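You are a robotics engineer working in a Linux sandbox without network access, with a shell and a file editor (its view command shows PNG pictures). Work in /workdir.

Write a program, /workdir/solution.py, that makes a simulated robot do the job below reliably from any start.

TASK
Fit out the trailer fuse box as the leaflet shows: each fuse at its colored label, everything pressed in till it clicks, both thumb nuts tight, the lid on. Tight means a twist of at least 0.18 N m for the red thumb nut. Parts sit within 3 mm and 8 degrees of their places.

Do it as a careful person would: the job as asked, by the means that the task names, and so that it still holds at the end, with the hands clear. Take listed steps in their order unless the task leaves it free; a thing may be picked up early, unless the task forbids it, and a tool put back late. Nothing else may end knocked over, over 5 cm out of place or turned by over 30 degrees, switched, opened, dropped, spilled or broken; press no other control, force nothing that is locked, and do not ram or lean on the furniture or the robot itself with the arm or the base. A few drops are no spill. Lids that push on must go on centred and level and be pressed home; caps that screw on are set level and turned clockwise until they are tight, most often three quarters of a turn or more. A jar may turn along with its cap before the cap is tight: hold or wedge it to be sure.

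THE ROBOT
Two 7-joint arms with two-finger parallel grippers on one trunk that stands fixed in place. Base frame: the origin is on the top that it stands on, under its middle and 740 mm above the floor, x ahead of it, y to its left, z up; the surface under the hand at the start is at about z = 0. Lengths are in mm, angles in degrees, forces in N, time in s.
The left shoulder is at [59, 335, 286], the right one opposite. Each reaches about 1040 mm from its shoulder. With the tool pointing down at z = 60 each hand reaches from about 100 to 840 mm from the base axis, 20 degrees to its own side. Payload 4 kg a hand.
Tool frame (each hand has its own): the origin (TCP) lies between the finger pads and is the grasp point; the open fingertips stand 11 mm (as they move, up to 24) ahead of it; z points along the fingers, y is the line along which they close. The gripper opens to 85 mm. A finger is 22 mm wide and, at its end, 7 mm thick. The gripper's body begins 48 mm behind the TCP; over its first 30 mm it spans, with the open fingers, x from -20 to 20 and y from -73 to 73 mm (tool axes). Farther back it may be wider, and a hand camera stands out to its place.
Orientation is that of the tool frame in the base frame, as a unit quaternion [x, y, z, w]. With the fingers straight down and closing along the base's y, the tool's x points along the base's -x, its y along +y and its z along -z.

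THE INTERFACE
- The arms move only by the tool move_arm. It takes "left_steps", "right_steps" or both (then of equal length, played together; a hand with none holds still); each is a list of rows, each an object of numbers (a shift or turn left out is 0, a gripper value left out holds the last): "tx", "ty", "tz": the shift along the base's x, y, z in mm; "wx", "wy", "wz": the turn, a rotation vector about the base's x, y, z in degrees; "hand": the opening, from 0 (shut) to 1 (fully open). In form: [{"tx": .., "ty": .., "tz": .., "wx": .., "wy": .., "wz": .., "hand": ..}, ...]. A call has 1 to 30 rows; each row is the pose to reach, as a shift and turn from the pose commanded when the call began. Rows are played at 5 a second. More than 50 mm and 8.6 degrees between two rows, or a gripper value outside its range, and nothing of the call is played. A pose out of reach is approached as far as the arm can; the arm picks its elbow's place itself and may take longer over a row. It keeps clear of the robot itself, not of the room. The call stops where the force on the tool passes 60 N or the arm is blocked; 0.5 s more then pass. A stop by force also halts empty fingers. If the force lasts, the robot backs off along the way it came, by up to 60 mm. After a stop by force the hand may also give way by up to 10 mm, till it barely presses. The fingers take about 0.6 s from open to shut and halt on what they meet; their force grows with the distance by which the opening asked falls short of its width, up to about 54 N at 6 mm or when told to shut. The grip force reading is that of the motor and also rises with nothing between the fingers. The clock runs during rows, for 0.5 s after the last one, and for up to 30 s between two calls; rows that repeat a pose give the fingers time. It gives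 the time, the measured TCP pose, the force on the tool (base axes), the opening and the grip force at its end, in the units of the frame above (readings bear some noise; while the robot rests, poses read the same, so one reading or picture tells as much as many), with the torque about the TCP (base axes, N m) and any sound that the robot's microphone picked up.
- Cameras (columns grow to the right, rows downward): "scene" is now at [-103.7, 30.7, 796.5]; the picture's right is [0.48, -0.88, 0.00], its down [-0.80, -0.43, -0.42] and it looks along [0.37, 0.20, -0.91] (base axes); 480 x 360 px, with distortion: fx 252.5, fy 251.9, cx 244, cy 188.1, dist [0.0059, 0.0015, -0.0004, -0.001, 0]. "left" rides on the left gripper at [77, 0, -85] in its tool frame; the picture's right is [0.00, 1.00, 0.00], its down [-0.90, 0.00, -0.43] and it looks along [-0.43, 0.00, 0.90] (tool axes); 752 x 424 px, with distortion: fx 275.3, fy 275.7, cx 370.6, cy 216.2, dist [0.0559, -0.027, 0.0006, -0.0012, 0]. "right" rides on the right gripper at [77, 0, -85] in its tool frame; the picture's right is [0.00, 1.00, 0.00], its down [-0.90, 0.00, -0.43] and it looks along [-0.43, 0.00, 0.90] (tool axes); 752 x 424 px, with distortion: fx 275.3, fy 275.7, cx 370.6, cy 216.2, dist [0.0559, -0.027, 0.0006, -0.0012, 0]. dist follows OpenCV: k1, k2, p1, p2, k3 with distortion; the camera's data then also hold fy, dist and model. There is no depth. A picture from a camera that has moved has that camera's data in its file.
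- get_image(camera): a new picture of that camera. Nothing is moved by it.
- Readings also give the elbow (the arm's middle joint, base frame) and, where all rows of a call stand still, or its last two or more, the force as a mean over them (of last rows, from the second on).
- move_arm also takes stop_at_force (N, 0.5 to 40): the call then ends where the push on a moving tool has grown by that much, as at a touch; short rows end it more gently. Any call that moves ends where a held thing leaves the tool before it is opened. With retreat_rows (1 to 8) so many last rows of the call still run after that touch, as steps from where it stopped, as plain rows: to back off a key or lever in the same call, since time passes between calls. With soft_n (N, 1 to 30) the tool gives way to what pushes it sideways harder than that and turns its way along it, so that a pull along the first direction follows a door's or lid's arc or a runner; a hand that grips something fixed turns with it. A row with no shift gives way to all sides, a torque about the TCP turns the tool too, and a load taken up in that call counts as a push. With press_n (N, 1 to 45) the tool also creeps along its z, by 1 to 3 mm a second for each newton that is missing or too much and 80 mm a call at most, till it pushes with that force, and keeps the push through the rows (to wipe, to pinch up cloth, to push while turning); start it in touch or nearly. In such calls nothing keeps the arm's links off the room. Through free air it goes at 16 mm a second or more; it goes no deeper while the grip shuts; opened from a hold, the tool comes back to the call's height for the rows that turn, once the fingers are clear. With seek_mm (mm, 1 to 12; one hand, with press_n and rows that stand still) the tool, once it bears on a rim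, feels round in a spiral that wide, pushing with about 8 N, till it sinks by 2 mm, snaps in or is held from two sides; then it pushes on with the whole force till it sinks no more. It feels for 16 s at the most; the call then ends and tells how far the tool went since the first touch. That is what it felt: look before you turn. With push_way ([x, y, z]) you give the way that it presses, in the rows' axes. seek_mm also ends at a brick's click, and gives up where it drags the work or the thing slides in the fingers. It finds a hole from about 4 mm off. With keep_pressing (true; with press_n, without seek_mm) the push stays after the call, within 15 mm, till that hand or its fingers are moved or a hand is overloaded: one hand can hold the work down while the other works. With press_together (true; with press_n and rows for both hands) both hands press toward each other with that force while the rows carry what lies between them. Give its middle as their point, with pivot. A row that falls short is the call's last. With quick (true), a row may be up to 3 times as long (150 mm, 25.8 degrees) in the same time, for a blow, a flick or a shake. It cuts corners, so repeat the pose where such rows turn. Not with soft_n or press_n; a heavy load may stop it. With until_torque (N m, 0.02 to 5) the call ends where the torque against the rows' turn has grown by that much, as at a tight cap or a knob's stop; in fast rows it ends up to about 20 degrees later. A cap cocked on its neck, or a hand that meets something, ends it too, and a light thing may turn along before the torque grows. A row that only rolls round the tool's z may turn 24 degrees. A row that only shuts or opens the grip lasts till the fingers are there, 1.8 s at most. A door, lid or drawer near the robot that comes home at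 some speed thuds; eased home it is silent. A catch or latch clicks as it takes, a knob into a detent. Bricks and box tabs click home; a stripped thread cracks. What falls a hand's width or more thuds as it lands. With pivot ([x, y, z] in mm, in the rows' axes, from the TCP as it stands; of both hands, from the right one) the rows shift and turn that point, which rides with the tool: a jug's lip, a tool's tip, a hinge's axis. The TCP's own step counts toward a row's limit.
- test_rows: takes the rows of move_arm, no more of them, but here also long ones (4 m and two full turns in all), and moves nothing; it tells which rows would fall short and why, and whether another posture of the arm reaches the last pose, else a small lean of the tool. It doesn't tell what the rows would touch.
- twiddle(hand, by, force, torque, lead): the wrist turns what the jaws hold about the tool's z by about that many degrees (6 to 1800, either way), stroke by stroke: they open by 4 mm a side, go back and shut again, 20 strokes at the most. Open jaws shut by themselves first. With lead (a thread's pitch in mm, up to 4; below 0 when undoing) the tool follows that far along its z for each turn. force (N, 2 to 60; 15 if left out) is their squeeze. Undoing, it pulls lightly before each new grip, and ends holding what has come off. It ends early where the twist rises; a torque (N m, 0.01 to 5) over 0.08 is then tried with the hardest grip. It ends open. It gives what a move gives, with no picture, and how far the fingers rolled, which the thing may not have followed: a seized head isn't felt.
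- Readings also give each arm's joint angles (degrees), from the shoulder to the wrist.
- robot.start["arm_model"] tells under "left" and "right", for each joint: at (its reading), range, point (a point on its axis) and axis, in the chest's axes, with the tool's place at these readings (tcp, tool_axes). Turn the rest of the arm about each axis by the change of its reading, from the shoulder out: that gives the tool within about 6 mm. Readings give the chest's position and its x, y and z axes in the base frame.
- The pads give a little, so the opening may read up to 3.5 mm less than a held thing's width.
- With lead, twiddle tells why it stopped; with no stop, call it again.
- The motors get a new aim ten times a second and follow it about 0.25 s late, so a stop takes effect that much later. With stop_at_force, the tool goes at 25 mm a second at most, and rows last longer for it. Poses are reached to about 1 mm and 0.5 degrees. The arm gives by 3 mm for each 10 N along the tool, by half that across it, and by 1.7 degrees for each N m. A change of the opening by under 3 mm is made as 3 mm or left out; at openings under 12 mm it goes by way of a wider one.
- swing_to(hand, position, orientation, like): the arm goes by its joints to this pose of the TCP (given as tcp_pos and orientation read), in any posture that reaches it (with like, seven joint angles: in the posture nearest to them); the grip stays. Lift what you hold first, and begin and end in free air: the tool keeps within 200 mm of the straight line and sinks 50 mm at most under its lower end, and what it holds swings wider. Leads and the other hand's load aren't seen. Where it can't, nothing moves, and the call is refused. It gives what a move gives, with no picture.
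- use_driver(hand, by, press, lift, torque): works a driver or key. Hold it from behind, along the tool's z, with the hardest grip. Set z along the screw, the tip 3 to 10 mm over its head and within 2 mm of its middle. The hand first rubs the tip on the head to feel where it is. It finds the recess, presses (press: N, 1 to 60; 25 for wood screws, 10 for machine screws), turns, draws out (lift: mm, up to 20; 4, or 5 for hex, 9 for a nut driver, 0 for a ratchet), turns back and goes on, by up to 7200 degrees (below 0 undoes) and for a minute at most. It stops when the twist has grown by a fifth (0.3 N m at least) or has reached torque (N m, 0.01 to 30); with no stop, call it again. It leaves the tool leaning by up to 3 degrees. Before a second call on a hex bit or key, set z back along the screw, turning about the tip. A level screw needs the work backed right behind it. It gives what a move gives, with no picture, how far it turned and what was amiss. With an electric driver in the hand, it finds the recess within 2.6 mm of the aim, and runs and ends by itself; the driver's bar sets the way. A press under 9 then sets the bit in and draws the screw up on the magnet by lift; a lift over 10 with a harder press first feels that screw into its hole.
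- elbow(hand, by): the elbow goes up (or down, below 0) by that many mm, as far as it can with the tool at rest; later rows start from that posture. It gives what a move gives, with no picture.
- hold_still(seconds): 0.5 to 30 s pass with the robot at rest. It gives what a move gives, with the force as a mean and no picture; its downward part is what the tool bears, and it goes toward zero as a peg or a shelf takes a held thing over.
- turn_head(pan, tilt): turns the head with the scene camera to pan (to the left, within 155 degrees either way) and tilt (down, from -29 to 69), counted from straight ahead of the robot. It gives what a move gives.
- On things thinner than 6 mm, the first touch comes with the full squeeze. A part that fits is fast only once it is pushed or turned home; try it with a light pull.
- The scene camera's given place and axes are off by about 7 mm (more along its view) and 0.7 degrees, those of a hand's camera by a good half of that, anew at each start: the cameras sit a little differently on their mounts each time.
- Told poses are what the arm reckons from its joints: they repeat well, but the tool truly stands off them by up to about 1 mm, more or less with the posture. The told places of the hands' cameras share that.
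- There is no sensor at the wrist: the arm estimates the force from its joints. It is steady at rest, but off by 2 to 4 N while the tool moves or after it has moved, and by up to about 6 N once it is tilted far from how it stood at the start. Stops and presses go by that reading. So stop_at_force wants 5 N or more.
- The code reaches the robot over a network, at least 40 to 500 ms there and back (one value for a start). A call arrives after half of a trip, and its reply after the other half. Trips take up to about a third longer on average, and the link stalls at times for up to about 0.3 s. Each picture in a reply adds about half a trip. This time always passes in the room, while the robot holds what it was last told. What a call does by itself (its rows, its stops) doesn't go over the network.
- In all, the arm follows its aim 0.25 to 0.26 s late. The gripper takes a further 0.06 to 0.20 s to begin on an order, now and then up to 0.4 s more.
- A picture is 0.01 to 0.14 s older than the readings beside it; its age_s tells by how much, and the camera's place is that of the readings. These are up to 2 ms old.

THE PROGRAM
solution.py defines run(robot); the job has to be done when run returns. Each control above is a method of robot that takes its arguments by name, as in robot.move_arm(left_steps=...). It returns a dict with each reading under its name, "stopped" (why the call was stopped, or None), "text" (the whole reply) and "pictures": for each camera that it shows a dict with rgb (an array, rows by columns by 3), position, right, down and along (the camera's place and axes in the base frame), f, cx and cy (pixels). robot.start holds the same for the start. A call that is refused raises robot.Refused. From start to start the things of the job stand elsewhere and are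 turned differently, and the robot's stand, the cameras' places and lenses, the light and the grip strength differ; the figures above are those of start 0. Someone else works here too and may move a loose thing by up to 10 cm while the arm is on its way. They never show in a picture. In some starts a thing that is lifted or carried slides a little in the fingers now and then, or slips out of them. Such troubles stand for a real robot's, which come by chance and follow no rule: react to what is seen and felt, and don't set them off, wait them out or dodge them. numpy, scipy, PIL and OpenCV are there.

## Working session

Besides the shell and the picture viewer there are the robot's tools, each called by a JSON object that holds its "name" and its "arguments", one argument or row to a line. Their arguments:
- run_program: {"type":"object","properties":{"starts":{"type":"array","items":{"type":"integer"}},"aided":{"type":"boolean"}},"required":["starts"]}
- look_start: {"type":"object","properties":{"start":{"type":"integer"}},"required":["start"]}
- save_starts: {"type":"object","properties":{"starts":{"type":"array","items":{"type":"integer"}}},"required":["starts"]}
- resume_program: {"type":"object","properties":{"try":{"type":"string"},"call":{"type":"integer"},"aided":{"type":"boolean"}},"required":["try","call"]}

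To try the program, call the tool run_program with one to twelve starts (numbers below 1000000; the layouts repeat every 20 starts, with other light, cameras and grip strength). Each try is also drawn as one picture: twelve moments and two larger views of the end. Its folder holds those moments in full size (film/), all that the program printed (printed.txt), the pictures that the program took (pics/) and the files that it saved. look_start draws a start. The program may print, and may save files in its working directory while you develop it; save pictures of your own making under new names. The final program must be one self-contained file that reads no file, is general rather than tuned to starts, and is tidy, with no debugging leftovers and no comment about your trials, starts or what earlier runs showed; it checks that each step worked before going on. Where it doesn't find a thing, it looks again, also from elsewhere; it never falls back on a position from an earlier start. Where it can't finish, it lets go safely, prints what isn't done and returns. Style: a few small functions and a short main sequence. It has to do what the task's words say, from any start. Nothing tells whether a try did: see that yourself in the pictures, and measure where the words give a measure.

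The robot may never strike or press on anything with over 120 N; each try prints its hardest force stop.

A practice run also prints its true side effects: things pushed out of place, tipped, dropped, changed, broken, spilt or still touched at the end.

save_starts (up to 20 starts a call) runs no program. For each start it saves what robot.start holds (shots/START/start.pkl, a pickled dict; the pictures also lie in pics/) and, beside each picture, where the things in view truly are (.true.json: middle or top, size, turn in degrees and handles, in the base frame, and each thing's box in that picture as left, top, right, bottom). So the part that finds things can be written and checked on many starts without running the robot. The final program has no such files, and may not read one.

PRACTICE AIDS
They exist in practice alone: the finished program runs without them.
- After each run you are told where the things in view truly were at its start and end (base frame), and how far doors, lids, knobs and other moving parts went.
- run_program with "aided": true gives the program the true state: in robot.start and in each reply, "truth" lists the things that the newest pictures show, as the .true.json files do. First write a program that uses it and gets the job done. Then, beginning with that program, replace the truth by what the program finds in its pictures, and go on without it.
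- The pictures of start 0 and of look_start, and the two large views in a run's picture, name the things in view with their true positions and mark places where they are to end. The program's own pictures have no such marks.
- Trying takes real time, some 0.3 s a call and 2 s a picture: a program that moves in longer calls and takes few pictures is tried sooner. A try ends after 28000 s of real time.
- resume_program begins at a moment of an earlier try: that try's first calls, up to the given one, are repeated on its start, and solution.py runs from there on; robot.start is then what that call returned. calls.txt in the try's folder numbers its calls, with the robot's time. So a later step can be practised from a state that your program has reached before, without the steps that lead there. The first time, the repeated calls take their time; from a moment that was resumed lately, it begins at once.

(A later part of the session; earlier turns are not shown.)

```bash
cd /workdir && cat src/b_see.py
```

```text
# ---------------------------------------------------------------- seeing

def features(rgb):
    """Log brightness and two hue coordinates of colours."""
    r, g, b = np.moveaxis(np.asarray(rgb, np.float32), -1, 0)
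    total = r + g + b + 30
    return np.stack([np.log(total / 420), 2 * (r - g) / total, 2 * (g - b) / total], -1)


PAINT_HUES = features(list(PAINTS.values()))[:, 1:]
PAINT_SHADES = np.array([{"dark": -1, "white": 1}.get(name, 0) for name in PAINTS], np.float32)
PAINT_WAYS = np.c_[PAINT_SHADES, 2 * PAINT_HUES / np.maximum(norm(PAINT_HUES, axis=1, keepdims=True), .25)]
PAINT_IS_KNOWN = np.array([name not in ("metal", "mirror") for name in PAINTS])
PAINT_GLINTS = np.array([name in ("metal", "white") for name in PAINTS])


class Camera:
    """What is learnt about a hand's camera: its offset on the mount and its colour cast."""

    def __init__(self):
        self.offset, self.doubt, self.cast = np.eye(4), 6, np.ones(3, np.float32)


class View:
    """One picture of a hand's camera, freed of distortion."""

    def __init__(self, picture, camera, tool, opening):
        self.camera, self.blockers = camera, []
        self.lens = np.array([[picture["f"], 0, picture["cx"] - .5], [0, picture["fy"], picture["cy"] - .5], [0, 0, 1]])
        self.rgb = cv2.undistort(picture["rgb"], self.lens, np.array(picture["dist"]))
        self.told = shift(*picture["position"])
        self.told[:3, :3] = Rotation.from_matrix(np.transpose([picture[k] for k in ("right", "down", "along")])).as_matrix()
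        self.free = cv2.erode((self.rgb.max(2) > 0).astype(np.uint8), np.ones((7, 7)), borderValue=0)
        for low, high in finger_boxes(opening):
            corners = self.project(apply(tool, list(product(*zip(np.subtract(low, camera.doubt), np.add(high, camera.doubt))))))
            cv2.fillConvexPoly(self.free, cv2.convexHull(corners.astype(np.int32)), 0)

    @property
    def pose(self):
        return self.told @ self.camera.offset

    def project(self, points, poses=np.eye(4)):
        matrices = (self.lens @ inv(self.pose)[:3] @ poses).astype(np.float32)
        image = np.c_[points, np.ones(len(points))].astype(np.float32) @ np.swapaxes(matrices, -1, -2)
        return image[..., :2] / np.maximum(image[..., 2:], 1)

    @lru_cache(16)
    def layer(self, blur):
        """The blurred features, and as a fourth one the amount of fine bright detail."""
        sharp = features(self.rgb / self.camera.cast)
        detail = cv2.morphologyEx(cv2.GaussianBlur(sharp[..., 0], (0, 0), .7), cv2.MORPH_TOPHAT, np.ones((9, 9)))
        return cv2.GaussianBlur(np.dstack([sharp, detail]), (0, 0), blur)

    def sees(self, points):
        """Which points the picture shows. Blockers, if there are any, take the place of the fingers' mask."""
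        pixels = self.project(points)
        if not self.blockers:
            return sample(self.free, pixels[None])[0] > 0
        clear = [shape.visible(apply(inv(pose), points), (inv(pose) @ self.pose)[:3, 3]) for shape, pose in self.blockers]
        return np.all(clear, 0) & (abs(pixels - self.lens[:2, 2]) < (350, 200)).all(1)

    def outline(self, shape, pose):
        """The visible edge points of a shape, their outward picture normals, their paints, and which of them bound a solid."""
        eye = (inv(pose) @ self.pose)[:3, 3]
        points, one, other, paint, smooth = np.split(shape.edges, [3, 6, 9, 10], 1)
        facing = [((eye - points) * normal).sum(1) > 0 for normal in (one, other)]
        bounds = facing[0] != facing[1]
        keep = np.where(smooth[:, 0], bounds, facing[0] | facing[1])
        keep[keep] = shape.visible(points[keep], eye) & self.sees(apply(pose, points[keep]))
        points, one, other = points[keep], one[keep], other[keep]
        here, ahead, outside = (self.project(points + step, pose) for step in (0, np.cross(one, other), one + other))
        normals = (ahead - here)[:, ::-1] * (1, -1)
        normals *= np.sign((normals * (outside - here)).sum(1, keepdims=True)) / (norm(normals, axis=1, keepdims=True) + 1e-6)
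        return points, normals.astype(np.float32), paint[keep, 0].astype(int), bounds[keep]

    def surface(self, shape, pose):
        """The visible face points of a shape, their paints, and how squarely they are seen."""
        eye = (inv(pose) @ self.pose)[:3, 3]
        points, normals, paints = np.split(shape.faces, [3, 6], 1)
        facing = ((eye - points) * normals).sum(1) / norm(eye - points, axis=1)
        keep = facing > .1
        keep[keep] = shape.visible(points[keep], eye) & self.sees(apply(pose, points[keep]))
        return points[keep], paints[keep, 0].astype(int), facing[keep] ** 2


def sample(image, pixels):
    if not pixels.size:
        return np.zeros(pixels.shape[:2] + image.shape[2:], image.dtype)
    return cv2.remap(image, np.ascontiguousarray(pixels, np.float32), None, cv2.INTER_LINEAR)


GRID_ORIGIN, GRID_STEP, GRID_SIZE = np.array([-150, -720]), 3, (360, 560)


def grid_points(height):
    cells = np.indices(GRID_SIZE).reshape(2, -1).T
    return np.c_[GRID_ORIGIN + GRID_STEP * cells, np.full(len(cells), height)]


def top_views(views, height):
    """Each view redrawn as a map of the level at this height; NaN where it doesn't see."""
    maps, points = [], grid_points(height)
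    for view in views:
        pixels = view.project(points).reshape(*GRID_SIZE, 2)
        seen = sample(view.free, pixels) > 0
        layer = sample(view.layer(.7), pixels)[..., :3]
        layer[~seen] = np.nan
        maps.append(layer)
    return np.array(maps)


def middle_of(maps):
    """The median over the maps that see a place; zero where none does."""
    count = np.isfinite(maps).sum(0, keepdims=True)
    ordered = np.sort(maps, 0)
    return np.nan_to_num(sum(np.take_along_axis(ordered, i.clip(0), 0)[0] for i in ((count - 1) // 2, count // 2)) / 2)


def rough_place(views, solids, height, yaws, near=(300, 0), within=900, weights=(1, 2, 2)):
    """The level pose at which the solids, drawn from above, best match the views; and how well they do."""
    maps = top_views(views, height)
    maps[..., 0] -= np.nanmedian(maps[..., 0].reshape(len(maps), -1), 1)[:, None, None]
    table, best = middle_of(maps) * np.float32(weights), []
    for yaw in yaws:
        outlines = [s.outline @ turn(z=yaw)[:2, :2].T / GRID_STEP for s in solids]
        low = np.concatenate(outlines).min(0) - 6
        size = np.ceil(np.concatenate(outlines).max(0) + 6 - low).astype(int)
        drawing = np.full((*size * 3, 3), PAINTS["table"], np.uint8)
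        for s, outline in zip(solids, outlines):
            cv2.fillConvexPoly(drawing, np.rint((outline - low)[:, ::-1] * 3 + 1).astype(np.int32), PAINTS[s.paint])
        drawing = cv2.GaussianBlur(features(drawing) * np.float32(weights), (0, 0), 3)[1::3, 1::3]
        match = cv2.matchTemplate(table.clip(drawing.min((0, 1)), drawing.max((0, 1))), drawing, cv2.TM_CCOEFF_NORMED)
        places = GRID_ORIGIN + GRID_STEP * (np.indices(match.shape).reshape(2, -1).T - low)
        match = match.ravel() * (norm(places - near, axis=1) < within)
        best.append((match.max(), *places[match.argmax()], yaw))
    quality, *place = max(best)
    return flat(*place), quality


def hue_gap(colours, paints):
    """How far colours lie from paints, which may look somewhat paler or richer."""
    hues = PAINT_HUES[paints]
    richness = (colours[..., 1:3] * hues).sum(-1, keepdims=True) / ((hues ** 2).sum(-1, keepdims=True) + 1e-4)
    return norm(colours[..., 1:3] - richness.clip(.7, 1.8) * hues, axis=-1)


K=dict(eps=.08,tan=1.5,det=.3,d0=.15,inner=1,hue=.5,pot=.004)
def likeness(shape, views, poses, blur):
    """How well the shape explains the views at each of some poses, all of which lie near the first."""
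    total = np.zeros(len(poses))
    for view in views:
        layer = view.layer(blur)
        points, normals, paints, bounds = view.outline(shape, poses[0])
        pixels = view.project(points, poses)
        across, along = ((sample(layer, pixels - way * (blur + .3)) - sample(layer, pixels + way * (blur + .3)))[..., :3] for way in (normals, normals[:, ::-1] * np.float32([1, -1])))
        size, noise = (np.sqrt(np.einsum("pnk,pnk->pn", step, step)) for step in (across, along))
        contrast = np.where(bounds & PAINT_IS_KNOWN[paints], np.einsum("pnk,nk->pn", across, PAINT_WAYS[paints]), size - noise)
        total += (contrast / (abs(contrast) + K['tan'] * noise + K['eps'])).sum(1) / (len(points) / 2 + len(shape.edges) / 4)
        points, paints, weights = view.surface(shape, poses[0])
        colours, glints = sample(layer, view.project(points, poses)), PAINT_GLINTS[paints]
        total += K['hue'] * (np.exp(-(hue_gap(colours, paints) / .2) ** 2) - 1) @ (weights * PAINT_IS_KNOWN[paints]) / (weights.sum() + .1)
        total += K['det'] * colours[..., 3] / (colours[..., 3] + K['d0']) @ np.where(glints, 1 / (glints.sum() + 4), -1 / ((~glints).sum() + 4))
    return total / max(len(views), 1)


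def nudged(shape, pose, nudges):
    """Copies of a pose, each shifted and turned about the shape's middle by one row of nudges."""
    poses, middle = np.tile(pose, (len(nudges), 1, 1)), apply(pose, shape.middle)
    poses[:, :3, :3] = Rotation.from_rotvec(nudges[:, 3:], degrees=True).as_matrix() @ pose[:3, :3]
    poses[:, :3, 3] = middle + nudges[:, :3] - poses[:, :3, :3] @ shape.middle
    return poses


def climb(shape, views, pose, spread, blurs, count=100, ground=None):
    """Improves a pose by trying ever closer random changes; returns the likeness and the pose."""
    random, spread = np.random.default_rng(0), np.diag(spread) if np.ndim(spread) == 1 else spread
    for blur in blurs:
        nudges = random.normal(size=(count // 2, len(spread))) @ spread
        nudges = np.r_[0 * nudges[:1], nudges, -nudges]
        poses = nudged(shape, pose, nudges)
        best = nudges[np.argsort(-rating(shape, views, poses, blur, ground))[:8]]
        pose = nudged(shape, pose, best.mean(0)[None])[0]
        spread = np.linalg.qr(np.r_[.35 * spread, best * .3], mode="r")
    poses = pose[None].copy()
    return rating(shape, views, poses, blurs[-1], ground)[0], poses[0]


def rating(shape, views, poses, blur, ground):
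    """The likeness; with a ground, the poses are first set down on it, and those that lie low are preferred."""
    if ground is None:
        return likeness(shape, views, poses, blur)
    points = shape.edges[:, :3] @ poses[:, :3, :3].transpose(0, 2, 1) + poses[:, None, :3, 3]
    poses[:, 2, 3] += (sample(ground, points[..., 1::-1] - GRID_ORIGIN[::-1]) - points[..., 2]).max(1)
    return likeness(shape, views, poses, blur) - K['pot'] * (poses[:, 2] @ [*shape.middle, 1])


def height_map(fixtures):
    """The height of whatever a loose part would rest on, mm by mm; a dark line on wood is a slit."""
    ground = np.zeros(np.multiply(GRID_SIZE, GRID_STEP), np.float32)
    for solid, pose in sorted(((solid, pose) for shape, pose in fixtures for solid in shape.solids), key=lambda one: one[0].top):
        outline = apply(pose, np.pad(solid.outline, ((0, 0), (0, 1))))[:, 1::-1] - GRID_ORIGIN[::-1]
        cv2.fillConvexPoly(ground, np.rint(outline).astype(np.int32), solid.top - 12 * (solid.length < 3))
    return cv2.erode(ground, np.ones((4, 4)))


def colour_edges(shape, view, pose, reach):
    """Points on the edges of a shape's coloured solids, the places where the picture shows them, and their normals."""
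    points, normals, paints, bounds = view.outline(shape, pose)
    keep = bounds & (norm(PAINT_HUES[paints], axis=1) > .3)
    points, normals, paints, steps = points[keep], normals[keep], paints[keep], np.arange(-reach - 1, reach + 1.1, .2)
    pixels = view.project(points, pose)
    colours = sample(cv2.GaussianBlur(view.rgb / view.camera.cast, (0, 0), .7), pixels[:, None] + normals[:, None] * steps[:, None])
    profile = np.einsum("nsk,nk->ns", -np.diff(colours), PAINT_WAYS[paints, 1:])
    slope = profile[:, :-10] - profile[:, 10:]
    best = slope.argmax(1)
    keep = (slope.max(1) > 20) & (best > 0) & (best < slope.shape[1] - 1)
    return points[keep], (pixels + normals * steps[5:-5][best, None])[keep], normals[keep]


def fit_edges(shape, views, pose, camera=None, guides=None):
    """Fits a level shape to the colour edges in the views, and with it the offset of the camera, if one is given."""
    def setting(x):
        if camera:
            camera.offset = shift(*x[4:7]) @ turn(*x[7:])
        return displaced(pose, (*x[:2], 0), (0, 0, x[2]))

    def misfit(x):
        now = setting(x)
        gaps = [((view.project(points, now) - pixels) * normals).sum(1) + x[3] for view, (points, pixels, normals) in zip(views, matches)]
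        return np.concatenate(gaps + [x * (.01, .01, .01, 1, .1, .1, .1, 1, 1, 1)[:len(x)]])

    x = np.r_[0, 0, 0, 0, np.ravel(difference(np.eye(4), camera.offset)) if camera else []]
    for reach in (4, 3, 2):
        matches = [colour_edges(shape, view, guide, reach) for view, guide in zip(views, guides or [setting(x)] * len(views))]
        for scale in (3, .4):
            x = x + least_squares(lambda d: misfit(x + d - 1), np.ones(len(x)), loss="soft_l1", f_scale=scale, diff_step=.05, max_nfev=12).x - 1
        guides = None
    return setting(x)


def stand_out(view, paint):
    """A picture of how strongly each pixel shows the paint."""
    layer, way = view.layer(.7)[..., :3], PAINT_WAYS[list(PAINTS).index(paint)] / 2
    if paint == "dark":
        return -layer[..., 0] / 2 - (norm(layer[..., 1:], axis=2) - .08).clip(0)
    if paint == "white":
        return layer[..., 0] / 2 - norm(layer[..., 1:], axis=2)
    if paint == "mirror":
        return cv2.GaussianBlur(abs(layer[..., 0] - cv2.GaussianBlur(layer[..., 0], (0, 0), 12)), (0, 0), 3)
    return (layer @ way - 1.5 * abs(layer @ np.float32([0, way[2], -way[1]]))).clip(0)


def patches(views, paint, heights):
    """Small patches of a paint on which the views agree, each with its strength."""
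    pictures, levels = [stand_out(view, paint) for view in views], []
    for height in heights:
        maps = []
        for view, picture in zip(views, pictures):
            pixels = view.project(grid_points(height)).reshape(*GRID_SIZE, 2)
            seen = sample(view.free, pixels) > 0
            patch = cv2.morphologyEx(np.where(seen, sample(picture, pixels), 9), cv2.MORPH_TOPHAT, cv2.getStructuringElement(cv2.MORPH_ELLIPSE, (17, 17)))
            maps.append(np.where(seen, patch, np.nan))
        levels.append(cv2.GaussianBlur(middle_of(np.array(maps)), (0, 0), 2))
    best = np.max(levels, 0)
    peaks = np.argwhere((best == cv2.dilate(best, np.ones((9, 9)))) & (best > .1))
    return [(best[i, j], np.r_[GRID_ORIGIN + GRID_STEP * np.array([i, j]), heights[np.argmax([level[i, j] for level in levels])]]) for i, j in peaks]


def recognise(kind, views, point, ground, reach=12):
    """The likeness and the pose of a part whose body is near a point, in any way that it may rest."""
    shape, tries = SHAPES[kind], []
    steps = np.array(sorted(product(np.arange(-reach, reach + 1, 3), repeat=2), key=norm))
    for rest, yaw in product(RESTS[kind], range(0, 360, 15)):
        poses = np.tile(shift(*point) @ turn(z=yaw) @ rest @ shift(z=-shape.top / 2), (len(steps), 1, 1))
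        poses[:, :2, 3] += steps
        scores = rating(shape, views, poses, 2, ground)
        tries.append((scores.max(), poses[scores.argmax()]))
    tries = sorted(tries, key=lambda one: -one[0])[:10]
    tries = [climb(shape, views, pose, (1.2, 1.2, 0, 3, 3, 4), (2, 2, 1, 1, 1), 60, ground) for _, pose in tries]
    pose = max(tries, key=lambda one: one[0])[1]
    return refine(shape, views, pose, ground)


def refine(shape, views, pose, ground):
    """The likeness and the exact pose of a part that rests about as given: level if it is nearly so, else in any way."""
    upright = pose[:3, np.argmax(abs(pose[2, :3]))]
    lean = np.degrees(np.cross(upright * np.sign(upright[2]), (0, 0, 1)))
    if norm(lean) < 4:
        pose = climb(shape, views, nudged(shape, pose, np.r_[0, 0, 0, lean][None])[0], (1, 1, 0, 0, 0, 2), (2, 1, 1, 1, 1), 60, ground)[1]
    else:
        pose = climb(shape, views, pose, (1, 1, .5, 3, 3, 3), (2, 2) + (1,) * 6)[1]
    return likeness(shape, views, pose[None], 1)[0], pose
```

```bash
cd /workdir && cat src/c_arm.py src/d_bench.py
```

```text
# ---------------------------------------------------------------- arms

SHOULDER = {"left": np.array([60., 330, 286]), "right": np.array([60., -330, 286])}
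JOINT_SIGNS = {"left": np.array([-1, 1, 1, 1, 1, 1, 1]), "right": np.array([1, 1, -1, 1, -1, 1, -1])}
UPPER_ARM, FOREARM, HAND_LENGTH = 421, 314, 310
FULL_OPENING, LOWEST_WAY, HOVER, HANDOVER_SLACK = 85, 110, 50, 16


def posture(side, pose):
    """The joint angles that reach a tool pose with the elbow straight up, or None."""
    wrist = pose[:3, 3] - HAND_LENGTH * pose[:3, 2] - SHOULDER[side]
    span = norm(wrist)
    if not 250 < span < 722:
        return None
    heading = np.degrees(np.arctan2(wrist[1], wrist[0]))
    bend = np.degrees(np.arccos((span ** 2 - UPPER_ARM ** 2 - FOREARM ** 2) / (2 * UPPER_ARM * FOREARM)))
    lean = np.degrees(np.arccos(wrist[2] / span) - np.arccos((UPPER_ARM ** 2 + span ** 2 - FOREARM ** 2) / (2 * UPPER_ARM * span)))
    m = (turn(z=heading) @ turn(y=lean + bend)).T @ pose @ turn(z=180)
    swivel, pitch, roll = np.degrees([np.arctan2(m[1, 2], m[0, 2]), np.arccos(np.clip(m[2, 2], -1, 1)), np.arctan2(m[2, 1], -m[2, 0])])
    return np.array([heading, lean, 0, bend, swivel, pitch, roll]) * JOINT_SIGNS[side]


def elbow_and_tool(side, angles):
    heading, lean, twist, bend, swivel, pitch, roll = angles * JOINT_SIGNS[side]
    elbow = shift(*SHOULDER[side]) @ turn(z=heading) @ turn(y=lean) @ turn(z=twist) @ shift(z=UPPER_ARM)
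    return elbow[:3, 3], elbow @ turn(y=bend) @ shift(z=FOREARM) @ turn(z=swivel) @ turn(y=pitch) @ turn(z=roll + 180) @ shift(z=HAND_LENGTH)


def strain(side, pose):
    """How awkward a tool pose is for an arm: 0 for an easy one, infinite if it is out of reach."""
    angles = posture(side, pose)
    if angles is None:
        return np.inf
    heading, _, _, bend, swivel, pitch, roll = abs(angles)
    load = np.array([(heading - 70) / 45, (bend - 130) / 15, (55 - bend) / 35, (swivel - 50) / 60, (pitch - 90) / 20, (25 - pitch) / 22, (roll - 110) / 52])
    return np.inf if load.max() > 1 else (load.clip(0) ** 2).sum()


@lru_cache(None)
def hand_balls(opening):
    """Balls (x, y, z, radius) in the tool frame that stand for fingers, gripper body, camera and wrist."""
    balls = [(0, 0, z, 47) for z in range(-115, -340, -25)] + [(0, y, -75, 30) for y in (-30, 0, 30)] + [(x, 0, -98, 34) for x in (50, 78)]
    for low, high in finger_boxes(opening):
        spacing = 4 if high[2] > -10 else 8
        axes = [np.linspace(a, b, int((b - a) / spacing) + 2) for a, b in zip(low, high)]
        balls += [(*p, 0 if spacing == 4 else 2) for p in product(*axes) if p[2] == high[2] or p[0] in (low[0], high[0]) and p[1] in (low[1], high[1])]
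    return np.array(balls)


@lru_cache(None)
def hand_shape(opening):
    boxes = finger_boxes(opening) + [((20, -34, -132), (112, 34, -86))]
    return Shape(500, Solid("dark", 0, 0, -340, -75, 84), *[Solid("dark", (a + d) / 2, (b + e) / 2, c, f, d - a, e - b) for (a, b, c), (d, e, f) in boxes])


def arm_balls(side, pose, opening):
    balls = hand_balls(round(opening)).copy()
    balls[:, :3] = apply(pose, balls[:, :3])
    elbow = elbow_and_tool(side, posture(side, pose))[0]
    return np.r_[balls, np.linspace([*elbow, 60], [*apply(pose, (0, 0, -HAND_LENGTH)), 55], 7)]


class Arm:
    """One arm; it keeps track of the pose last asked for."""

    def __init__(self, robot, side):
        self.robot, self.side, self.reply = robot, side, robot.start
        self.pose = self.measured()
        self.camera, self.box, self.held, self.grip = Camera(), None, None, None

    def reading(self, name):
        return np.array(self.reply[f"{self.side}_{name}"], float)

    def measured(self):
        pose = shift(*self.reading("tcp_pos"))
        pose[:3, :3] = Rotation.from_quat(self.reading("orientation")).as_matrix()
        return pose

    @property
    def width(self):
        return float(self.reading("gripper_width"))

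    @property
    def hand(self):
        return hand_shape(round(self.width)), self.measured()

    def look(self):
        picture = self.robot.get_image(camera=self.side)["pictures"][self.side]
        return View(picture, self.camera, self.measured(), self.width)

    def swing(self, pose):
        """Goes to a pose by the joints; returns whether the robot took the order."""
        try:
            self.reply = self.robot.swing_to(hand=self.side, position=pose[:3, 3].tolist(), like=posture(self.side, pose).tolist(),
                                             orientation=Rotation.from_matrix(pose[:3, :3]).as_quat().tolist())
        except self.robot.Refused:
            return False
        self.pose = self.measured() if self.reply["stopped"] else pose
        if self.reply["stopped"]:
            raise Trouble(self.reply["stopped"])
        return True

    def move(self, *waypoints, opening=None, step=48, rest=0, **options):
        """Moves through the waypoints on straight lines; returns why it was stopped, or None."""
        poses, last = [], self.pose
        for goal in waypoints:
            move, rotation = difference(last, goal)
            only_rolls = norm(move) < .01 and norm(np.cross(rotation, last[:3, 2])) < .01
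            count = int(max(norm(move) / step, norm(rotation) / (22 if only_rolls else 8.4)) + .999)
            poses += [displaced(last, move * i / count, rotation * i / count) for i in range(1, count + 1)]
            last = goal
        poses += [last] * rest
        grip = {} if opening is None else {"hand": min(opening / FULL_OPENING, 1)}
        for first in range(0, len(poses), 30):
            rows = [dict(zip(("tx", "ty", "tz", "wx", "wy", "wz"), np.r_[difference(self.pose, p)].tolist()), **grip) for p in poses[first:first + 30]]
            self.reply = self.robot.move_arm(**{f"{self.side}_steps": rows}, **options)
            if self.reply["stopped"]:
                self.pose = self.measured()
                return self.reply["stopped"]
            self.pose = poses[first:first + 30][-1]

    def go(self, *waypoints, **options):
        """A move that has to run to its end."""
        if self.move(*waypoints, **options):
            raise Trouble(self.reply["stopped"])


def finger_tips(opening):
    """How far the fingertips stand ahead of the TCP."""
    return np.interp(opening, (0, 10, 28, 42, 60, 85), (23.6, 23.5, 22.3, 20.8, 17.6, 11))


def finger_boxes(opening):
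    """Lower and upper corners, in the tool frame, of boxes that hold the fingers."""
    inner, tip = opening / 2, finger_tips(opening)
    parts = [(11, 0, 7.5, tip - 38, tip), (11, 0, 13.5, tip - 44, tip - 7), (16, 0, 33, tip - 62, tip - 40), (19.5, 0, 52 - inner / 2, -75, tip - 52)]
    return [((-x, min(ys), back), (x, max(ys), front)) for x, near, far, back, front in parts
            for ys in ((inner + near, inner + far), (-inner - near, -inner - far))]


# ---------------------------------------------------------------- moving about the bench

@dataclass(eq=False)
class Part:
    kind: str
    pose: np.ndarray
    measured: bool = False
    fitted: bool = False

    @property
    def shape(self):
        return SHAPES[self.kind]

    @property
    def middle(self):
        return apply(self.pose, (0, 0, self.shape.top / 2))


class Bench:
    """The two arms and what is known of the things around them."""

    def __init__(self, robot):
        self.robot, self.arms = robot, [Arm(robot, side) for side in SHOULDER]
        self.fixtures, self.parts, self.views, self.blanks = {TRUNK: np.eye(4)}, [], [], []
        self.ground = None

    def other(self, arm):
        return self.arms[arm is self.arms[0]]

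    def loose(self, kind=None):
        return [part for part in self.parts if not part.fitted and kind in (None, part.kind)]

    def gap(self, balls, but=None, floor=0):
        things = [*self.fixtures.items(), *((part.shape, part.pose) for part in self.parts if part is not but)]
        return min((balls[:, 2] - balls[:, 3]).min() - floor, *(shape.gap(balls, pose) for shape, pose in things))

    def room(self, arm, pose, opening, but=None):
        """The clearance of an arm at a pose; below zero if it collides or can't reach."""
        return -np.inf if posture(arm.side, pose) is None else self.gap(arm_balls(arm.side, pose, opening), but)

    def leeway(self, arm, pose, floor=0):
        """The clearance of an arm and of what it carries, from the other hand too."""
        if posture(arm.side, pose) is None:
            return -np.inf
        balls = arm_balls(arm.side, pose, arm.width)
        if arm.held:
            balls = np.r_[balls, arm.held.shape.balls(pose @ inv(arm.grip.pose))]
        shape, place = self.other(arm).hand
        return min(self.gap(balls, floor=floor), shape.gap(balls, place))


def way_out(bench, arm, pose, height, pull):
    """Poses that back the tool out to a height, part of the way also toward the shoulder; None if something is in the way."""
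    inward = (SHOULDER[arm.side] - pose[:3, 3]) * (1, 1, 0)
    first, last = (pose @ shift(z=-max(0, z - pose[2, 3]) / max(-pose[2, 2], .5)) for z in (LOWEST_WAY, height))
    last = displaced(last, pull * inward / norm(inward))
    if all(bench.leeway(arm, between) > 6 for between in np.linspace(first, last, 6)[1:]):
        return [first, last]


def route(bench, arm, goal):
    """The lowest free way to a goal: poses that lead out, across (as the joints swing) and in."""
    for height, *pulls in sorted(product((LOWEST_WAY, 150, 200, 260, 330, 400), (0, 150), (0, 150)), key=sum):
        out, back = (way_out(bench, arm, pose, height, pull) for pose, pull in zip((arm.pose, goal), pulls))
        if out and back:
            first, last = posture(arm.side, out[-1]), posture(arm.side, back[-1])
            first[6] += 360 * np.round((arm.reading("joint angles") - first)[[4, 6]].sum() / 360)
            across = [elbow_and_tool(arm.side, angles)[1] for angles in np.linspace(first, last, int(abs(last - first).max() / 4) + 2)]
            if all(bench.leeway(arm, pose, floor=66) > 12 for pose in across):
                return out, across[1:], [back[0], goal]
    raise Trouble("there is no free way for the arm")


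def travel(bench, arm, goal, opening=None):
    """Takes the tool up, across and down to the goal."""
    out, across, back = route(bench, arm, goal)
    if abs(posture(arm.side, across[-1]) - arm.reading("joint angles")).max() > 35:
        arm.go(*out)
        half = len(across) // 2
        if arm.swing(across[-1]):
            across = []
        elif arm.swing(across[half]):
            across = [] if arm.swing(across[-1]) else across[half:]
        out = []
    arm.go(*out, *across[1:-1:2], *across[-1:], *back, opening=opening, rest=1)
    if norm(difference(goal, arm.measured())[0]) > 4:
        raise Trouble("the arm fell short")


def park(bench, arm):
    outward = np.sign(SHOULDER[arm.side][1])
    goal = flat(290, 600 * outward, 170 * outward, 330) @ DOWN
    if norm(difference(arm.pose, goal)[0]) > 5:
        travel(bench, arm, goal, None if arm.held else FULL_OPENING)


def swing_cost(arm, pose):
    return abs(posture(arm.side, pose) - arm.reading("joint angles")).max() / 150


def viewpoints(bench, arm, spot, height):
    """Free tool poses from which the hand's camera looks down on a spot, each with its awkwardness."""
    found = []
    for yaw, (ahead, aside), higher in product(range(0, 360, 20), ((40, 0), (-20, 0), (-75, 0), (0, 80), (0, -80)), (0, 70)):
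        pose = flat(*spot[:2], yaw, height + higher) @ shift(-ahead, aside) @ DOWN
        cost = strain(arm.side, pose) + abs(ahead - 40) / 80 + abs(aside) / 80 + higher / 50
        if cost < np.inf and bench.room(arm, pose, FULL_OPENING) > 15:
            found.append((cost, pose))
    return found


def pick_viewpoints(choices, count):
    """A few easy viewpoints from different sides, and their cost."""
    picked, total = [], 0
    for _ in range(count):
        costs = [cost + sum(3 * (pose[:3, 0] @ other[:3, 0] + .5).clip(0) for other in picked) for cost, pose in choices]
        picked += [choices[np.argmin(costs)][1]] if choices else []
        total += min(costs, default=np.inf)
    return total, picked


def look_round(bench, spot, height, count=3, arms=None):
    """Pictures of a spot from several sides, taken by the arm that gets there best."""
    plans = [(*pick_viewpoints(viewpoints(bench, arm, spot, height), count), arm) for arm in arms or bench.arms]
    _, poses, arm = min(plans, key=lambda plan: plan[0] + norm(plan[2].pose[:2, 3] - spot[:2]) / 500)
    park(bench, bench.other(arm))
    views = []
    for pose in sorted(poses, key=lambda pose: posture(arm.side, pose)[6], reverse=bool(arm.reading("joint angles")[6] > 0)):
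        with suppress(Trouble):
            travel(bench, arm, pose, FULL_OPENING)
            views.append(arm.look())
    if not views:
        raise Trouble("no camera gets to the spot")
    return views
```

```bash
cd /workdir && cat src/e_find.py
```

```text
# ---------------------------------------------------------------- finding the things

NEEDED = Counter([kind for kind, _ in SOCKETS + HOLDERS] + ["main fuse", "nut", "nut", "lid"])
GLIMPSE, CLOSE_LOOK, STILL_THERE = .15, .28, .15


def survey(bench, x=330):
    """Pictures of the whole table from high up."""
    views = []
    for arm in sorted(bench.arms, key=lambda arm: abs(arm.pose[1, 3])):
        outward = np.sign(SHOULDER[arm.side][1])
        for y, yaw in ((150, 90), (150, -90), (450, -90), (450, 90)):
            with suppress(Trouble):
                travel(bench, arm, flat(x, y * outward, yaw * outward, 380) @ DOWN, FULL_OPENING)
                views.append(arm.look())
        park(bench, arm)
    return views


def balance_colours(camera, views):
    """Takes the grey of the table as the camera's white."""
    points = grid_points(0)[::7]
    points = points[(abs(points[:, :2] - (280, 100)) < (220, 450)).all(1)]
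    colours = np.concatenate([sample(v.rgb, v.project(points[v.sees(points)])[None])[0] for v in views if v.camera is camera]) + np.float32(1)
    camera.cast = np.median(colours / colours.mean(1, keepdims=True), 0)
    View.layer.cache_clear()


def measure_box(arm, views, box):
    """The box as this arm sees it; its camera's offset is fitted along with it."""
    views = [view for view in views if view.camera is arm.camera and view.sees(apply(box, BOX.edges[:, :3])).mean() > .4]
    guides = [climb(BOX, [view], box, (4, 4, 3, 0, 0, 1), (4, 3, 2, 2, 1, 1), 50)[1] for view in views]
    return fit_edges(BOX, views, box, arm.camera, guides)


def place_leaflet(bench, box):
    rows = [np.array([box @ flat(x, y, yaw) @ LEAFLET_LEAN for x, y in product(np.r_[180:330:8, 100:180:8], np.r_[0:160:10, -160:0:10])])
            for yaw in range(-24, 25, 3)]
    leaflet = np.concatenate(rows)[np.argmax([likeness(LEAFLET, bench.views, poses, 3) for poses in rows])]
    bench.fixtures[LEAFLET_AND_STAND] = climb(LEAFLET, bench.views, leaflet, (4, 4, 0, 0, 0, 1), (3, 2, 2))[1]


def place_box(bench):
    """Finds the box and calibrates both hands' cameras on it."""
    for x in (330, 250, 420):
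        bench.views += survey(bench, x)
        for arm in bench.arms:
            balance_colours(arm.camera, bench.views)
        box, quality = rough_place(bench.views, BOX.solids, 22, range(0, 360, 3))
        if quality > .55:
            break
    else:
        raise Trouble("the fuse box is not in sight")
    place_leaflet(bench, box)
    for arm in bench.arms:
        bench.views += look_round(bench, apply(box, (0, -30, 0)), 165, arms=[arm])
        arm.box, arm.camera.doubt = measure_box(arm, bench.views, box), 2
    if norm(np.ravel(difference(*(arm.box for arm in bench.arms)))) > 4:
        raise Trouble("the two hands don't agree on the place of the fuse box")
    bench.fixtures[BOX] = bench.fixtures[CABLE] = arm.box
    place_leaflet(bench, arm.box)


def place_rack(bench):
    """Finds the rack and looks at it from close by; returns these views."""
    box = bench.fixtures[BOX]
    rack = rough_place(bench.views, RACK.solids[:3], 22, heading_of(box) + np.arange(-42, 43, 3), box[:2, 3], 600, (.3, 2, 2))[0]
    rack = max((climb(RACK, bench.views, rack @ turn(z=yaw), (8, 8, 0, 0, 0, 2), (4, 3, 2, 2, 1), 60) for yaw in (-10, 0, 10)), key=itemgetter(0))[1]
    views = look_round(bench, apply(rack, (-30, 0, 0)), 165)
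    bench.fixtures[RACK] = climb(RACK, views, rack, (1.5, 1.5, 0, 0, 0, .5), (2, 2, 1, 1, 1), 60)[1]
    bench.ground = height_map([(shape, bench.fixtures[shape]) for shape in (BOX, CABLE, RACK)])
    return views


def stock_slots(bench, views):
    """Notes the fuses that stand in the rack's slits."""
    for slot in SLOTS:
        pose = bench.fixtures[RACK] @ slot
        fits = [(*climb(BODIES[shape], best_views(views, pose[:3, 3]), pose, (1, 1, 0, 0, 0, 1), (2, 1, 1), 40), kind) for kind, shape in SHAPES.items() if shape in BODIES]
        score, pose, kind = max(((score - .13 * (kind == "breaker"), pose, kind) for score, pose, kind in fits), key=itemgetter(0))
        if score > .11 and is_open(bench, apply(pose, (0, 0, 10))):
            bench.parts.append(Part(kind, pose, measured=True))


def best_views(views, spot):
    around = spot + 20 * np.array([(1, 0, 0), (-1, 0, 0), (0, 1, 0), (0, -1, 0)])
    return sorted((view for view in views if view.sees(around).all()), key=lambda view: norm(view.pose[:3, 3] - spot))[:3]


def is_open(bench, spot):
    """Whether a spot near the box might hold a part that isn't known yet."""
    ball = np.r_[spot, 0][None]
    taken = [(shape, pose) for shape, pose in bench.fixtures.items() if shape is not RACK] + [(part.shape, part.pose) for part in bench.parts]
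    return (norm(apply(inv(bench.fixtures[BOX]), spot) - (0, -130, 0)) < 560 and all(shape.gap(ball, pose) > 2 for shape, pose in taken)
            and all(norm(spot[:2] - blank[:2]) > 20 for blank in bench.blanks))


def likely_spots(bench, views, kind, near):
    """Where the views may show a part of this kind, the likeliest first."""
    def odds(patch):
        strength, spot = patch
        over_box = (abs(apply(inv(bench.fixtures[BOX]), spot)[:2]) < (80, 112)).all()
        return strength - (.2 * over_box if near is None else norm(spot[:2] - near[:2]) / 600)

    paint = "teal" if kind == "flasher" else SHAPES[kind].solids[0].paint
    spots = [apply(bench.fixtures[RACK], spot) for spot in SHELF.get(kind, [])]
    spots += [spot for _, spot in sorted(patches(views, paint, (8, 20, 32, 44)), key=odds, reverse=True)]
    return [spot for spot in spots if is_open(bench, spot) and best_views(views, spot)]


def take_stock(bench, views, kind, near=None):
    """Notes the likeliest places of the parts of a kind that are still missing."""
    missing = NEEDED[kind] - sum(part.kind == kind for part in bench.parts)
    if missing and kind == "lid":
        pose, quality = rough_place(views, SHAPES[kind].solids, 60, range(0, 180, 5), weights=(1, 6, 6))
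        bench.parts += [Part(kind, pose)] * bool(quality > .3)
    elif missing > 0:
        spots = likely_spots(bench, views, kind, near)[:missing + (6 if kind in ("relay", "breaker") else 2)]
        fits = [recognise(kind, best_views(views, spot), spot, bench.ground) for spot in spots]
        for score, pose in sorted(fits, key=lambda fit: fit[1][2, 3] / 300 - fit[0]):
            part = Part(kind, pose)
            if missing and score > GLIMPSE and is_open(bench, part.middle):
                bench.parts.append(part)
                missing -= 1


def measure(bench, part, views):
    """Fits a part anew to close views of its place; forgets it if it isn't there."""
    if part.kind == "lid":
        score, pose = climb(part.shape, views, part.pose, (8, 8, 0, 0, 0, 4), (4, 4, 3, 3, 2, 2, 1, 1))
    else:
        score, pose = recognise(part.kind, views, part.middle, bench.ground)
    if score > CLOSE_LOOK:
        part.pose, part.measured = pose, True
    else:
        bench.parts.remove(part)
        bench.blanks.append(part.middle)


def examine(bench, part):
    """Looks at a part and its neighbours from close by."""
    views = look_round(bench, part.middle, 175 if part.kind == "lid" else 112)
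    for other in bench.loose():
        if other is part or not other.measured and norm(other.middle - part.middle) < 70:
            measure(bench, other, views)
            take_stock(bench, views, other.kind, other.middle)


def find(bench, kind):
    """A loose part of a kind, measured from close by. Looks again, and from elsewhere, if none is known."""
    for x in (330, 230, 430, None):
        for _ in range(4):
            if not bench.loose(kind):
                take_stock(bench, bench.views, kind)
            for part in sorted(bench.loose(kind), key=lambda part: not part.measured)[:1]:
                if not part.measured:
                    examine(bench, part)
                if part.measured:
                    return part
        if x:
            bench.views, bench.blanks = survey(bench, x), []
    raise Trouble(f"no {kind} is to be found")


def get_bearings(bench):
    """Finds the box, the leaflet, the rack and the loose parts."""
    place_box(bench)
    views = place_rack(bench)
    stock_slots(bench, views)
    bench.views += views
    for kind in sorted(NEEDED, key=lambda kind: (kind == "relay", kind not in SHELF)):
        take_stock(bench, bench.views, kind)
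```

```bash
cd /workdir && cat src/f_handle.py src/g_job.py
```

```text
# ---------------------------------------------------------------- picking up, handing over, setting down

@dataclass(eq=False)
class Grip:
    """A pose of the tool in a part's frame. It serves to "fit" the part, to "hand over" or only to "shift" it."""
    use: str
    pose: np.ndarray
    width: float
    cost: float = 0


def make_grips(use, closing, approach, tips, width, cost=0):
    """The two grips, half a turn apart, that put the middle of the fingertips at a point."""
    pose = shift(*np.subtract(tips, finger_tips(width) * np.array(approach)))
    pose[:3, :3] = np.transpose([np.cross(closing, approach), closing, approach])
    return [Grip(use, pose @ turn(z=roll), width, cost) for roll in (0, 180)]


@lru_cache(None)
def grips(kind):
    shape, axes = SHAPES[kind], np.eye(3)
    axis, tips, width = {"relay": (1, 13, 28), "flasher": (1, 16, 26), "breaker": (0, 13, 9), "main fuse": (0, 2, 22), "nut": (0, 6, 27),
                         "lid": (0, 61, 9)}.get(kind, (0, 8.5, 9))
    found = make_grips("fit", axes[axis], -axes[2], (0, 0, tips), width)
    if kind == "nut":
        return [replace(found[0], pose=turn(z=roll) @ found[0].pose) for roll in range(0, 360, 45)] + shifting_grips(shape)
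    if kind == "lid":
        return [grip for tilt in (0, 15, -15, 28, -28) for grip in
                make_grips("fit", axes[0], -turn(x=tilt)[:3, 2], (0, 0, tips + abs(tilt) / 8), width, abs(tilt) / 10)]
    for axis, sign, depth in product(*([(1,), (1, -1), (3.5, 2)] if shape in BODIES else [(0, 1), (1, -1), (7, 2)] if kind != "main fuse" else [()] * 3)):
        approach = sign * axes[1 - axis]
        tips = shape.middle * axes[axis] + depth * approach + (0, 0, 0 if kind == "relay" and axis else 2.5)
        found += make_grips("hand over", axes[axis], approach, tips, 2 * shape.half[axis], 3 + 2 * (depth < 3))
    return found + shifting_grips(shape)


def shifting_grips(shape):
    found = []
    for axis, angle, depth in product(range(3), range(0, 360, 15), (7, 3.5, 0, -3)):
        closing, middle = np.eye(3)[axis], np.r_[0, 0, shape.top / 2]
        approach = turn(*closing * angle)[:3, :3] @ np.roll(closing, 1)
        middle[axis] = shape.middle[axis]
        if shape.half[axis] < 25:
            found += make_grips("shift", closing, approach, middle + depth * approach, 2 * shape.half[axis], 12 - depth / 3 + (axis == 2))
    return found


def pick_options(bench, part):
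    """All the ways to grip a part where it lies: cost, arm, grip and opening, the best first."""
    options = []
    for arm, grip in product(bench.arms, grips(part.kind)):
        pose = part.pose @ grip.pose
        if pose[2, 2] > -.6:
            continue
        cost = grip.cost + strain(arm.side, pose) + 6 * (1 + pose[2, 2]) + norm(arm.pose[:2, 3] - pose[:2, 3]) / 800
        if cost < np.inf and bench.room(arm, pose, grip.width, part) > .2 and bench.room(arm, pose @ shift(z=-HOVER), grip.width + 16, part) > 4:
            for slack in (16, 11, 7):
                room = min(bench.room(arm, shift(z=4) @ pose, grip.width + slack, part), 4)
                if room > .5 and bench.room(arm, pose, grip.width + slack, part) > 0:
                    options.append((cost + 1.5 * (4 - room) + 1.5 * (8 - slack / 2) ** 2 / 7, arm, grip, grip.width + slack))
    return sorted(options, key=itemgetter(0))


def seat_options(bench, arm, grip, seats):
    """The seats (in the box's frame) that an arm can serve with a grip, each with its cost, the best first."""
    poses = [(arm.box @ seat @ grip.pose, seat) for seat in seats]
    options = [(strain(arm.side, pose) + strain(arm.side, shift(z=40) @ pose), seat) for pose, seat in poses
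               if bench.room(arm, shift(z=3) @ pose, grip.width + 6) > 0]
    return sorted((option for option in options if option[0] < np.inf), key=itemgetter(0))


def meeting_options(bench, giver, kind, grip, seats):
    """The ways to hand a part over: cost, the giver's tool pose and the taker's grip, the best first."""
    taker, options = bench.other(giver), []
    toward = np.sign(SHOULDER[taker.side][1])
    for other in [other for other in grips(kind) if other.use == "fit"]:
        relative = inv(grip.pose) @ other.pose
        balls = [hand_balls(round(other.width + slack)) for slack in (0, HANDOVER_SLACK)]
        seat_costs = [cost for cost, _ in seat_options(bench, taker, other, seats)]
        if not seat_costs or min(hand_shape(round(grip.width)).gap(some, inv(relative)) for some in balls) < .5:
            continue
        for x, y, z, yaw in product((290, 350, 410), (0, 70, -70), (150, 210), (0, 20, -20)):
            for roll in (90, -90):
                pose = flat(x, y, yaw, z) @ turn(x=45 * toward) @ DOWN @ turn(z=roll)
                if (pose @ relative)[2, 2] < 0:
                    cost = strain(giver.side, pose) + strain(taker.side, pose @ relative) + strain(taker.side, pose @ relative @ shift(z=-HOVER))
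                    options.append((cost + seat_costs[0] + z / 100 + abs(yaw) / 40 + abs(y) / 200, pose, other))
    for cost, pose, other in sorted(options, key=itemgetter(0)):
        taking = pose @ inv(grip.pose) @ other.pose
        if cost < np.inf and min(bench.gap(arm_balls(arm.side, at, 40), floor=66) for arm, at in ((giver, pose), (taker, taking))) > 14:
            yield cost, pose, other


def plan_pick(bench, part, seats):
    """The best way to take a part toward its seat; None if no hand can get at it."""
    for _, arm, grip, opening in pick_options(bench, part):
        if (grip.use == "fit" and seat_options(bench, arm, grip, seats) or grip.use == "shift" or part.kind == "lid" and not seats
                or grip.use == "hand over" and any(meeting_options(bench, arm, part.kind, grip, seats))):
            return arm, grip, opening


def close_look(bench, arm):
    """A picture in which the hands hide only what is really behind them."""
    view = arm.look()
    view.blockers = [each.hand for each in bench.arms if norm(each.pose[:3, 3] - arm.pose[:3, 3]) < 250]
    return view


def shut(arm, width):
    """Shuts the fingers and checks that they hold something of this width."""
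    arm.go(opening=0, rest=2)
    if not -4.5 < arm.width - width < 4:
        raise Trouble("the fingers didn't get hold of it")


def let_go(arm, back=HOVER, slack=9):
    arm.held = None
    arm.go(opening=arm.width + slack, rest=2)
    arm.go(arm.pose @ shift(z=-back))


def pick(bench, arm, part, grip, opening):
    park(bench, bench.other(arm))
    travel(bench, arm, part.pose @ grip.pose @ shift(z=-HOVER), max(opening, 40))
    part.measured, view = False, close_look(bench, arm)
    shape = BODIES.get(part.shape, part.shape) if part.pose[2, 2] > .95 else part.shape
    score, pose = climb(shape, [view], part.pose, (1, 1, 0, 0, 0, 1.5), (2, 1, 1, 1), 60)
    if score < STILL_THERE or norm(apply(pose, part.shape.middle) - apply(part.pose, part.shape.middle)) > 4:
        raise Trouble("it isn't where it was")
    part.pose, goal = pose, pose @ grip.pose
    arm.go(goal @ shift(z=-HOVER), opening=opening, rest=1)
    if arm.move(goal, stop_at_force=12, rest=1) and norm(difference(goal, arm.pose)[0]) > 3:
        raise Trouble("the fingers met something on their way")
    shut(arm, grip.width)
    actual = inv(part.pose) @ arm.measured()
    actual = actual @ shift(y=(inv(actual) @ grip.pose)[1, 3])
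    actual[:3, :3] = grip.pose[:3, :3]
    arm.held, arm.grip = part, replace(grip, pose=actual)
    bench.parts.remove(part)
    arm.go(shift(z=HOVER) @ arm.pose, step=25)


def check_hold(arm, views):
    """Measures where the held part sits between the fingers."""
    tool, shape = arm.measured(), arm.held.shape
    if arm.width < arm.grip.width - 4.5:
        raise Trouble("it slipped out of the fingers")
    expected = tool @ inv(arm.grip.pose)
    axes = np.kron(np.eye(2), tool[:3, :3].T)
    score, pose = climb(shape, views, expected, np.diag((1.5, .4, 1.5, .5, 3, .5)) @ axes, (2, 2, 1, 1, 1, 1))
    arm.grip = replace(arm.grip, pose=inv(pose) @ tool)


def hand_over(bench, giver, seats):
    """Lets the other hand take the part by its top; returns that arm."""
    taker, part = bench.other(giver), giver.held
    for _, pose, grip in meeting_options(bench, giver, part.kind, giver.grip, seats):
        break
    else:
        raise Trouble("the hands can't meet")
    travel(bench, giver, pose)
    travel(bench, taker, pose @ inv(giver.grip.pose) @ grip.pose @ shift(z=-HOVER), 50)
    check_hold(giver, [close_look(bench, arm) for arm in bench.arms])
    part.pose = giver.measured() @ inv(giver.grip.pose)
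    goal = part.pose @ grip.pose
    taker.go(goal @ shift(z=-30), opening=grip.width + HANDOVER_SLACK, rest=1)
    taker.go(goal, stop_at_force=12, rest=1)
    shut(taker, grip.width)
    taker.held, taker.grip = part, grip
    let_go(giver, slack=24)
    check_hold(taker, [close_look(bench, arm) for arm in bench.arms])
    park(bench, giver)
    return taker


def resting_poses(kind):
    """Level poses in which a part is easy to pick up again."""
    rests = [turn()] if kind in ("nut", "main fuse", "lid") else [turn(y=90), turn(y=-90)] if SHAPES[kind] in BODIES else [turn(x=90), turn(x=-90), turn(y=90)]
    return [turn(z=yaw) @ rest @ shift(*-SHAPES[kind].middle) for rest, yaw in product(rests, range(0, 360, 30))]


def free_spots(bench, radius):
    """Places on the table with room all round them, the handiest for both arms first."""
    spots = sorted(product(range(110, 520, 20), range(-260, 620, 20)), key=lambda spot: norm(np.subtract(spot, (330, 0))))
    return [spot for spot in spots if bench.gap(np.array([(*spot, 10, radius)]), floor=-200) > 0 and is_open(bench, np.r_[spot, 10])]


def set_down(bench, arm):
    """Lays the held part on a free spot of the table, as nearly at rest as the grip allows."""
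    part, options = arm.held, []
    for rank, spot in enumerate(free_spots(bench, norm(part.shape.half[:2]) + 35)[:60:4]):
        for rest, lean in product(resting_poses(part.kind), (0, 20, -20, 40, -40)):
            pose = shift(*spot) @ displaced(rest, (0, 0, 0), lean * (rest @ arm.grip.pose)[:3, 1]) @ arm.grip.pose
            if pose[2, 2] < -.55:
                balls = np.r_[part.shape.balls(pose @ inv(arm.grip.pose)), np.c_[apply(pose, hand_balls(round(arm.width))[:, :3]), hand_balls(round(arm.width))[:, 3]]]
                pose = shift(z=1 - (balls[:, 2] - balls[:, 3]).min()) @ pose
                options.append((strain(arm.side, pose) + abs(lean) / 8 + 3 * (1 + pose[2, 2]) + rank / 4, pose))
    for cost, pose in sorted(options, key=itemgetter(0)):
        if cost < np.inf and bench.room(arm, shift(z=5) @ pose, arm.width + 14) > 4:
            travel(bench, arm, shift(z=HOVER) @ pose)
            arm.move(pose, stop_at_force=10)
            bench.parts.append(Part(part.kind, arm.pose @ inv(arm.grip.pose)))
            bench.blanks = []
            return let_go(arm, slack=14)
    raise Trouble("there is no room to lay it down")


def fetch(bench, kind, seats):
    """Gets a part of a kind into a hand that can fit it; returns that arm."""
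    for _ in range(4):
        part = find(bench, kind)
        plan = plan_pick(bench, part, seats)
        if not plan:
            part = min(bench.loose(), key=lambda other: (other is part, norm(other.middle - part.middle)))
            plan = part.measured and plan_pick(bench, part, [])
        if not plan:
            raise Trouble("no hand gets at it")
        arm, grip, opening = plan
        pick(bench, arm, part, grip, opening)
        if part.kind == kind and grip.use != "shift":
            return arm if grip.use == "fit" else hand_over(bench, arm, seats)
        set_down(bench, arm)
    raise Trouble("it doesn't come to lie well")


def recover(bench):
    """After a trouble: frees the hands, and looks for what they have lost."""
    for arm in sorted(bench.arms, key=lambda arm: arm.held is not None):
        arm.pose = arm.measured()
        if arm.held:
            arm.move(opening=0, rest=2)
        if arm.held and arm.width > arm.grip.width - 4.5:
            arm.move(shift(z=max(0, LOWEST_WAY - arm.pose[2, 3])) @ arm.pose, step=20)
            park(bench, bench.other(arm))
            set_down(bench, arm)
        elif arm.pose[2, 3] < 320:
            lost, spot = arm.held, arm.pose[:3, 3] * (1, 1, 0)
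            let_go(arm)
            if lost:
                bench.blanks = []
                take_stock(bench, look_round(bench, spot, 230), lost.kind, spot)


# ---------------------------------------------------------------- the job

def lower(bench, arm, seats, rise):
    """Lowers the held part from over its seat until it bears on something; returns the tool's pose for the seated part."""
    options = seat_options(bench, arm, arm.grip, seats)
    if not options:
        raise Trouble("the hand can't bring it to its place")
    seat = arm.box @ options[0][1]
    travel(bench, arm, shift(z=rise) @ seat @ arm.grip.pose)
    check_hold(arm, [close_look(bench, arm)])
    goal = seat @ arm.grip.pose
    arm.go(shift(z=rise - 8) @ goal, rest=1)
    arm.move(shift(z=-3) @ goal, step=4, stop_at_force=10)
    return goal


def height_over(arm, goal):
    return arm.measured()[2, 3] - goal[2, 3]


def press(arm):
    """Pushes straight down, ever harder, until it clicks; returns whether it did."""
    start = arm.pose
    for depth in (7, 11, 13.5, 16, 18, 20, 22):
        stopped = arm.move(shift(z=-depth) @ start, step=2.5, rest=1)
        if stopped or arm.reply.get("heard") or arm.reading("force")[2] > 49:
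            break
    clicked = bool(arm.reply.get("heard"))
    arm.move(shift(z=arm.measured()[2, 3] - start[2, 3]) @ start if not stopped else arm.pose)
    return clicked


def finish(bench, arm, seat):
    bench.parts.append(Part(arm.held.kind, seat, measured=True, fitted=True))
    let_go(arm)


def plug_in(bench, kind, place):
    seats = [flat(*place, yaw, 35) for yaw in ((0, 180) if SHAPES[kind] in BODIES else (0,))]
    arm = fetch(bench, kind, seats)
    goal = lower(bench, arm, seats, 32)
    if height_over(arm, goal) > 7 or not press(arm):
        raise Trouble("it didn't click in")
    finish(bench, arm, arm.box @ seats[0])


def lay_main_fuse(bench):
    seats = [flat(0, STUDS[0][1], yaw, 30) for yaw in (90, -90)]
    arm = fetch(bench, "main fuse", seats)
    goal = lower(bench, arm, seats, 26)
    if height_over(arm, goal) > 2.5:
        raise Trouble("it didn't go over the studs")
    finish(bench, arm, arm.box @ seats[0])


def screw_on(bench, stud):
    seats = [flat(*stud, yaw, 39) for yaw in range(0, 360, 45)]
    arm = fetch(bench, "nut", seats)
    goal = lower(bench, arm, seats, 18)
    if height_over(arm, goal) > 1.5:
        raise Trouble("it didn't go onto the stud")
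    for _ in range(6):
        arm.reply = bench.robot.twiddle(hand=arm.side, by=1800, torque=.3, lead=.25)
        if "twist" in arm.reply["text"]:
            break
    arm.pose = arm.measured()
    finish(bench, arm, arm.box @ flat(*stud, 0, 32))


def close_lid(bench):
    seats = [flat(0, 0, yaw, 12) for yaw in (0, 180)]
    arm = fetch(bench, "lid", seats)
    goal = lower(bench, arm, seats, 70)
    if height_over(arm, goal) > 7 or not press(arm):
        raise Trouble("it didn't click on")
    finish(bench, arm, arm.box @ seats[0])


def attempt(bench, name, step, *arguments):
    """Tries a step several times; returns whether it was done."""
    for _ in range(6):
        try:
            step(bench, *arguments)
            return True
        except Trouble as trouble:
            print(f"{name}: {trouble}")
            for _ in range(3):
                with suppress(Trouble):
                    recover(bench)
                    break
    return False


def steps():
    return ([(f"{kind} at {place}", plug_in, kind, place) for kind, place in SOCKETS + HOLDERS] + [("main fuse", lay_main_fuse)]
            + [(f"thumb nut at {stud}", screw_on, stud) for stud in STUDS] + [("lid", close_lid)])


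def run(robot):
    bench = Bench(robot)
    get_bearings(bench)
    for step in steps():
        if not attempt(bench, *step):
            print("Not done:", step[0])
    for arm in bench.arms:
        park(bench, arm)
```

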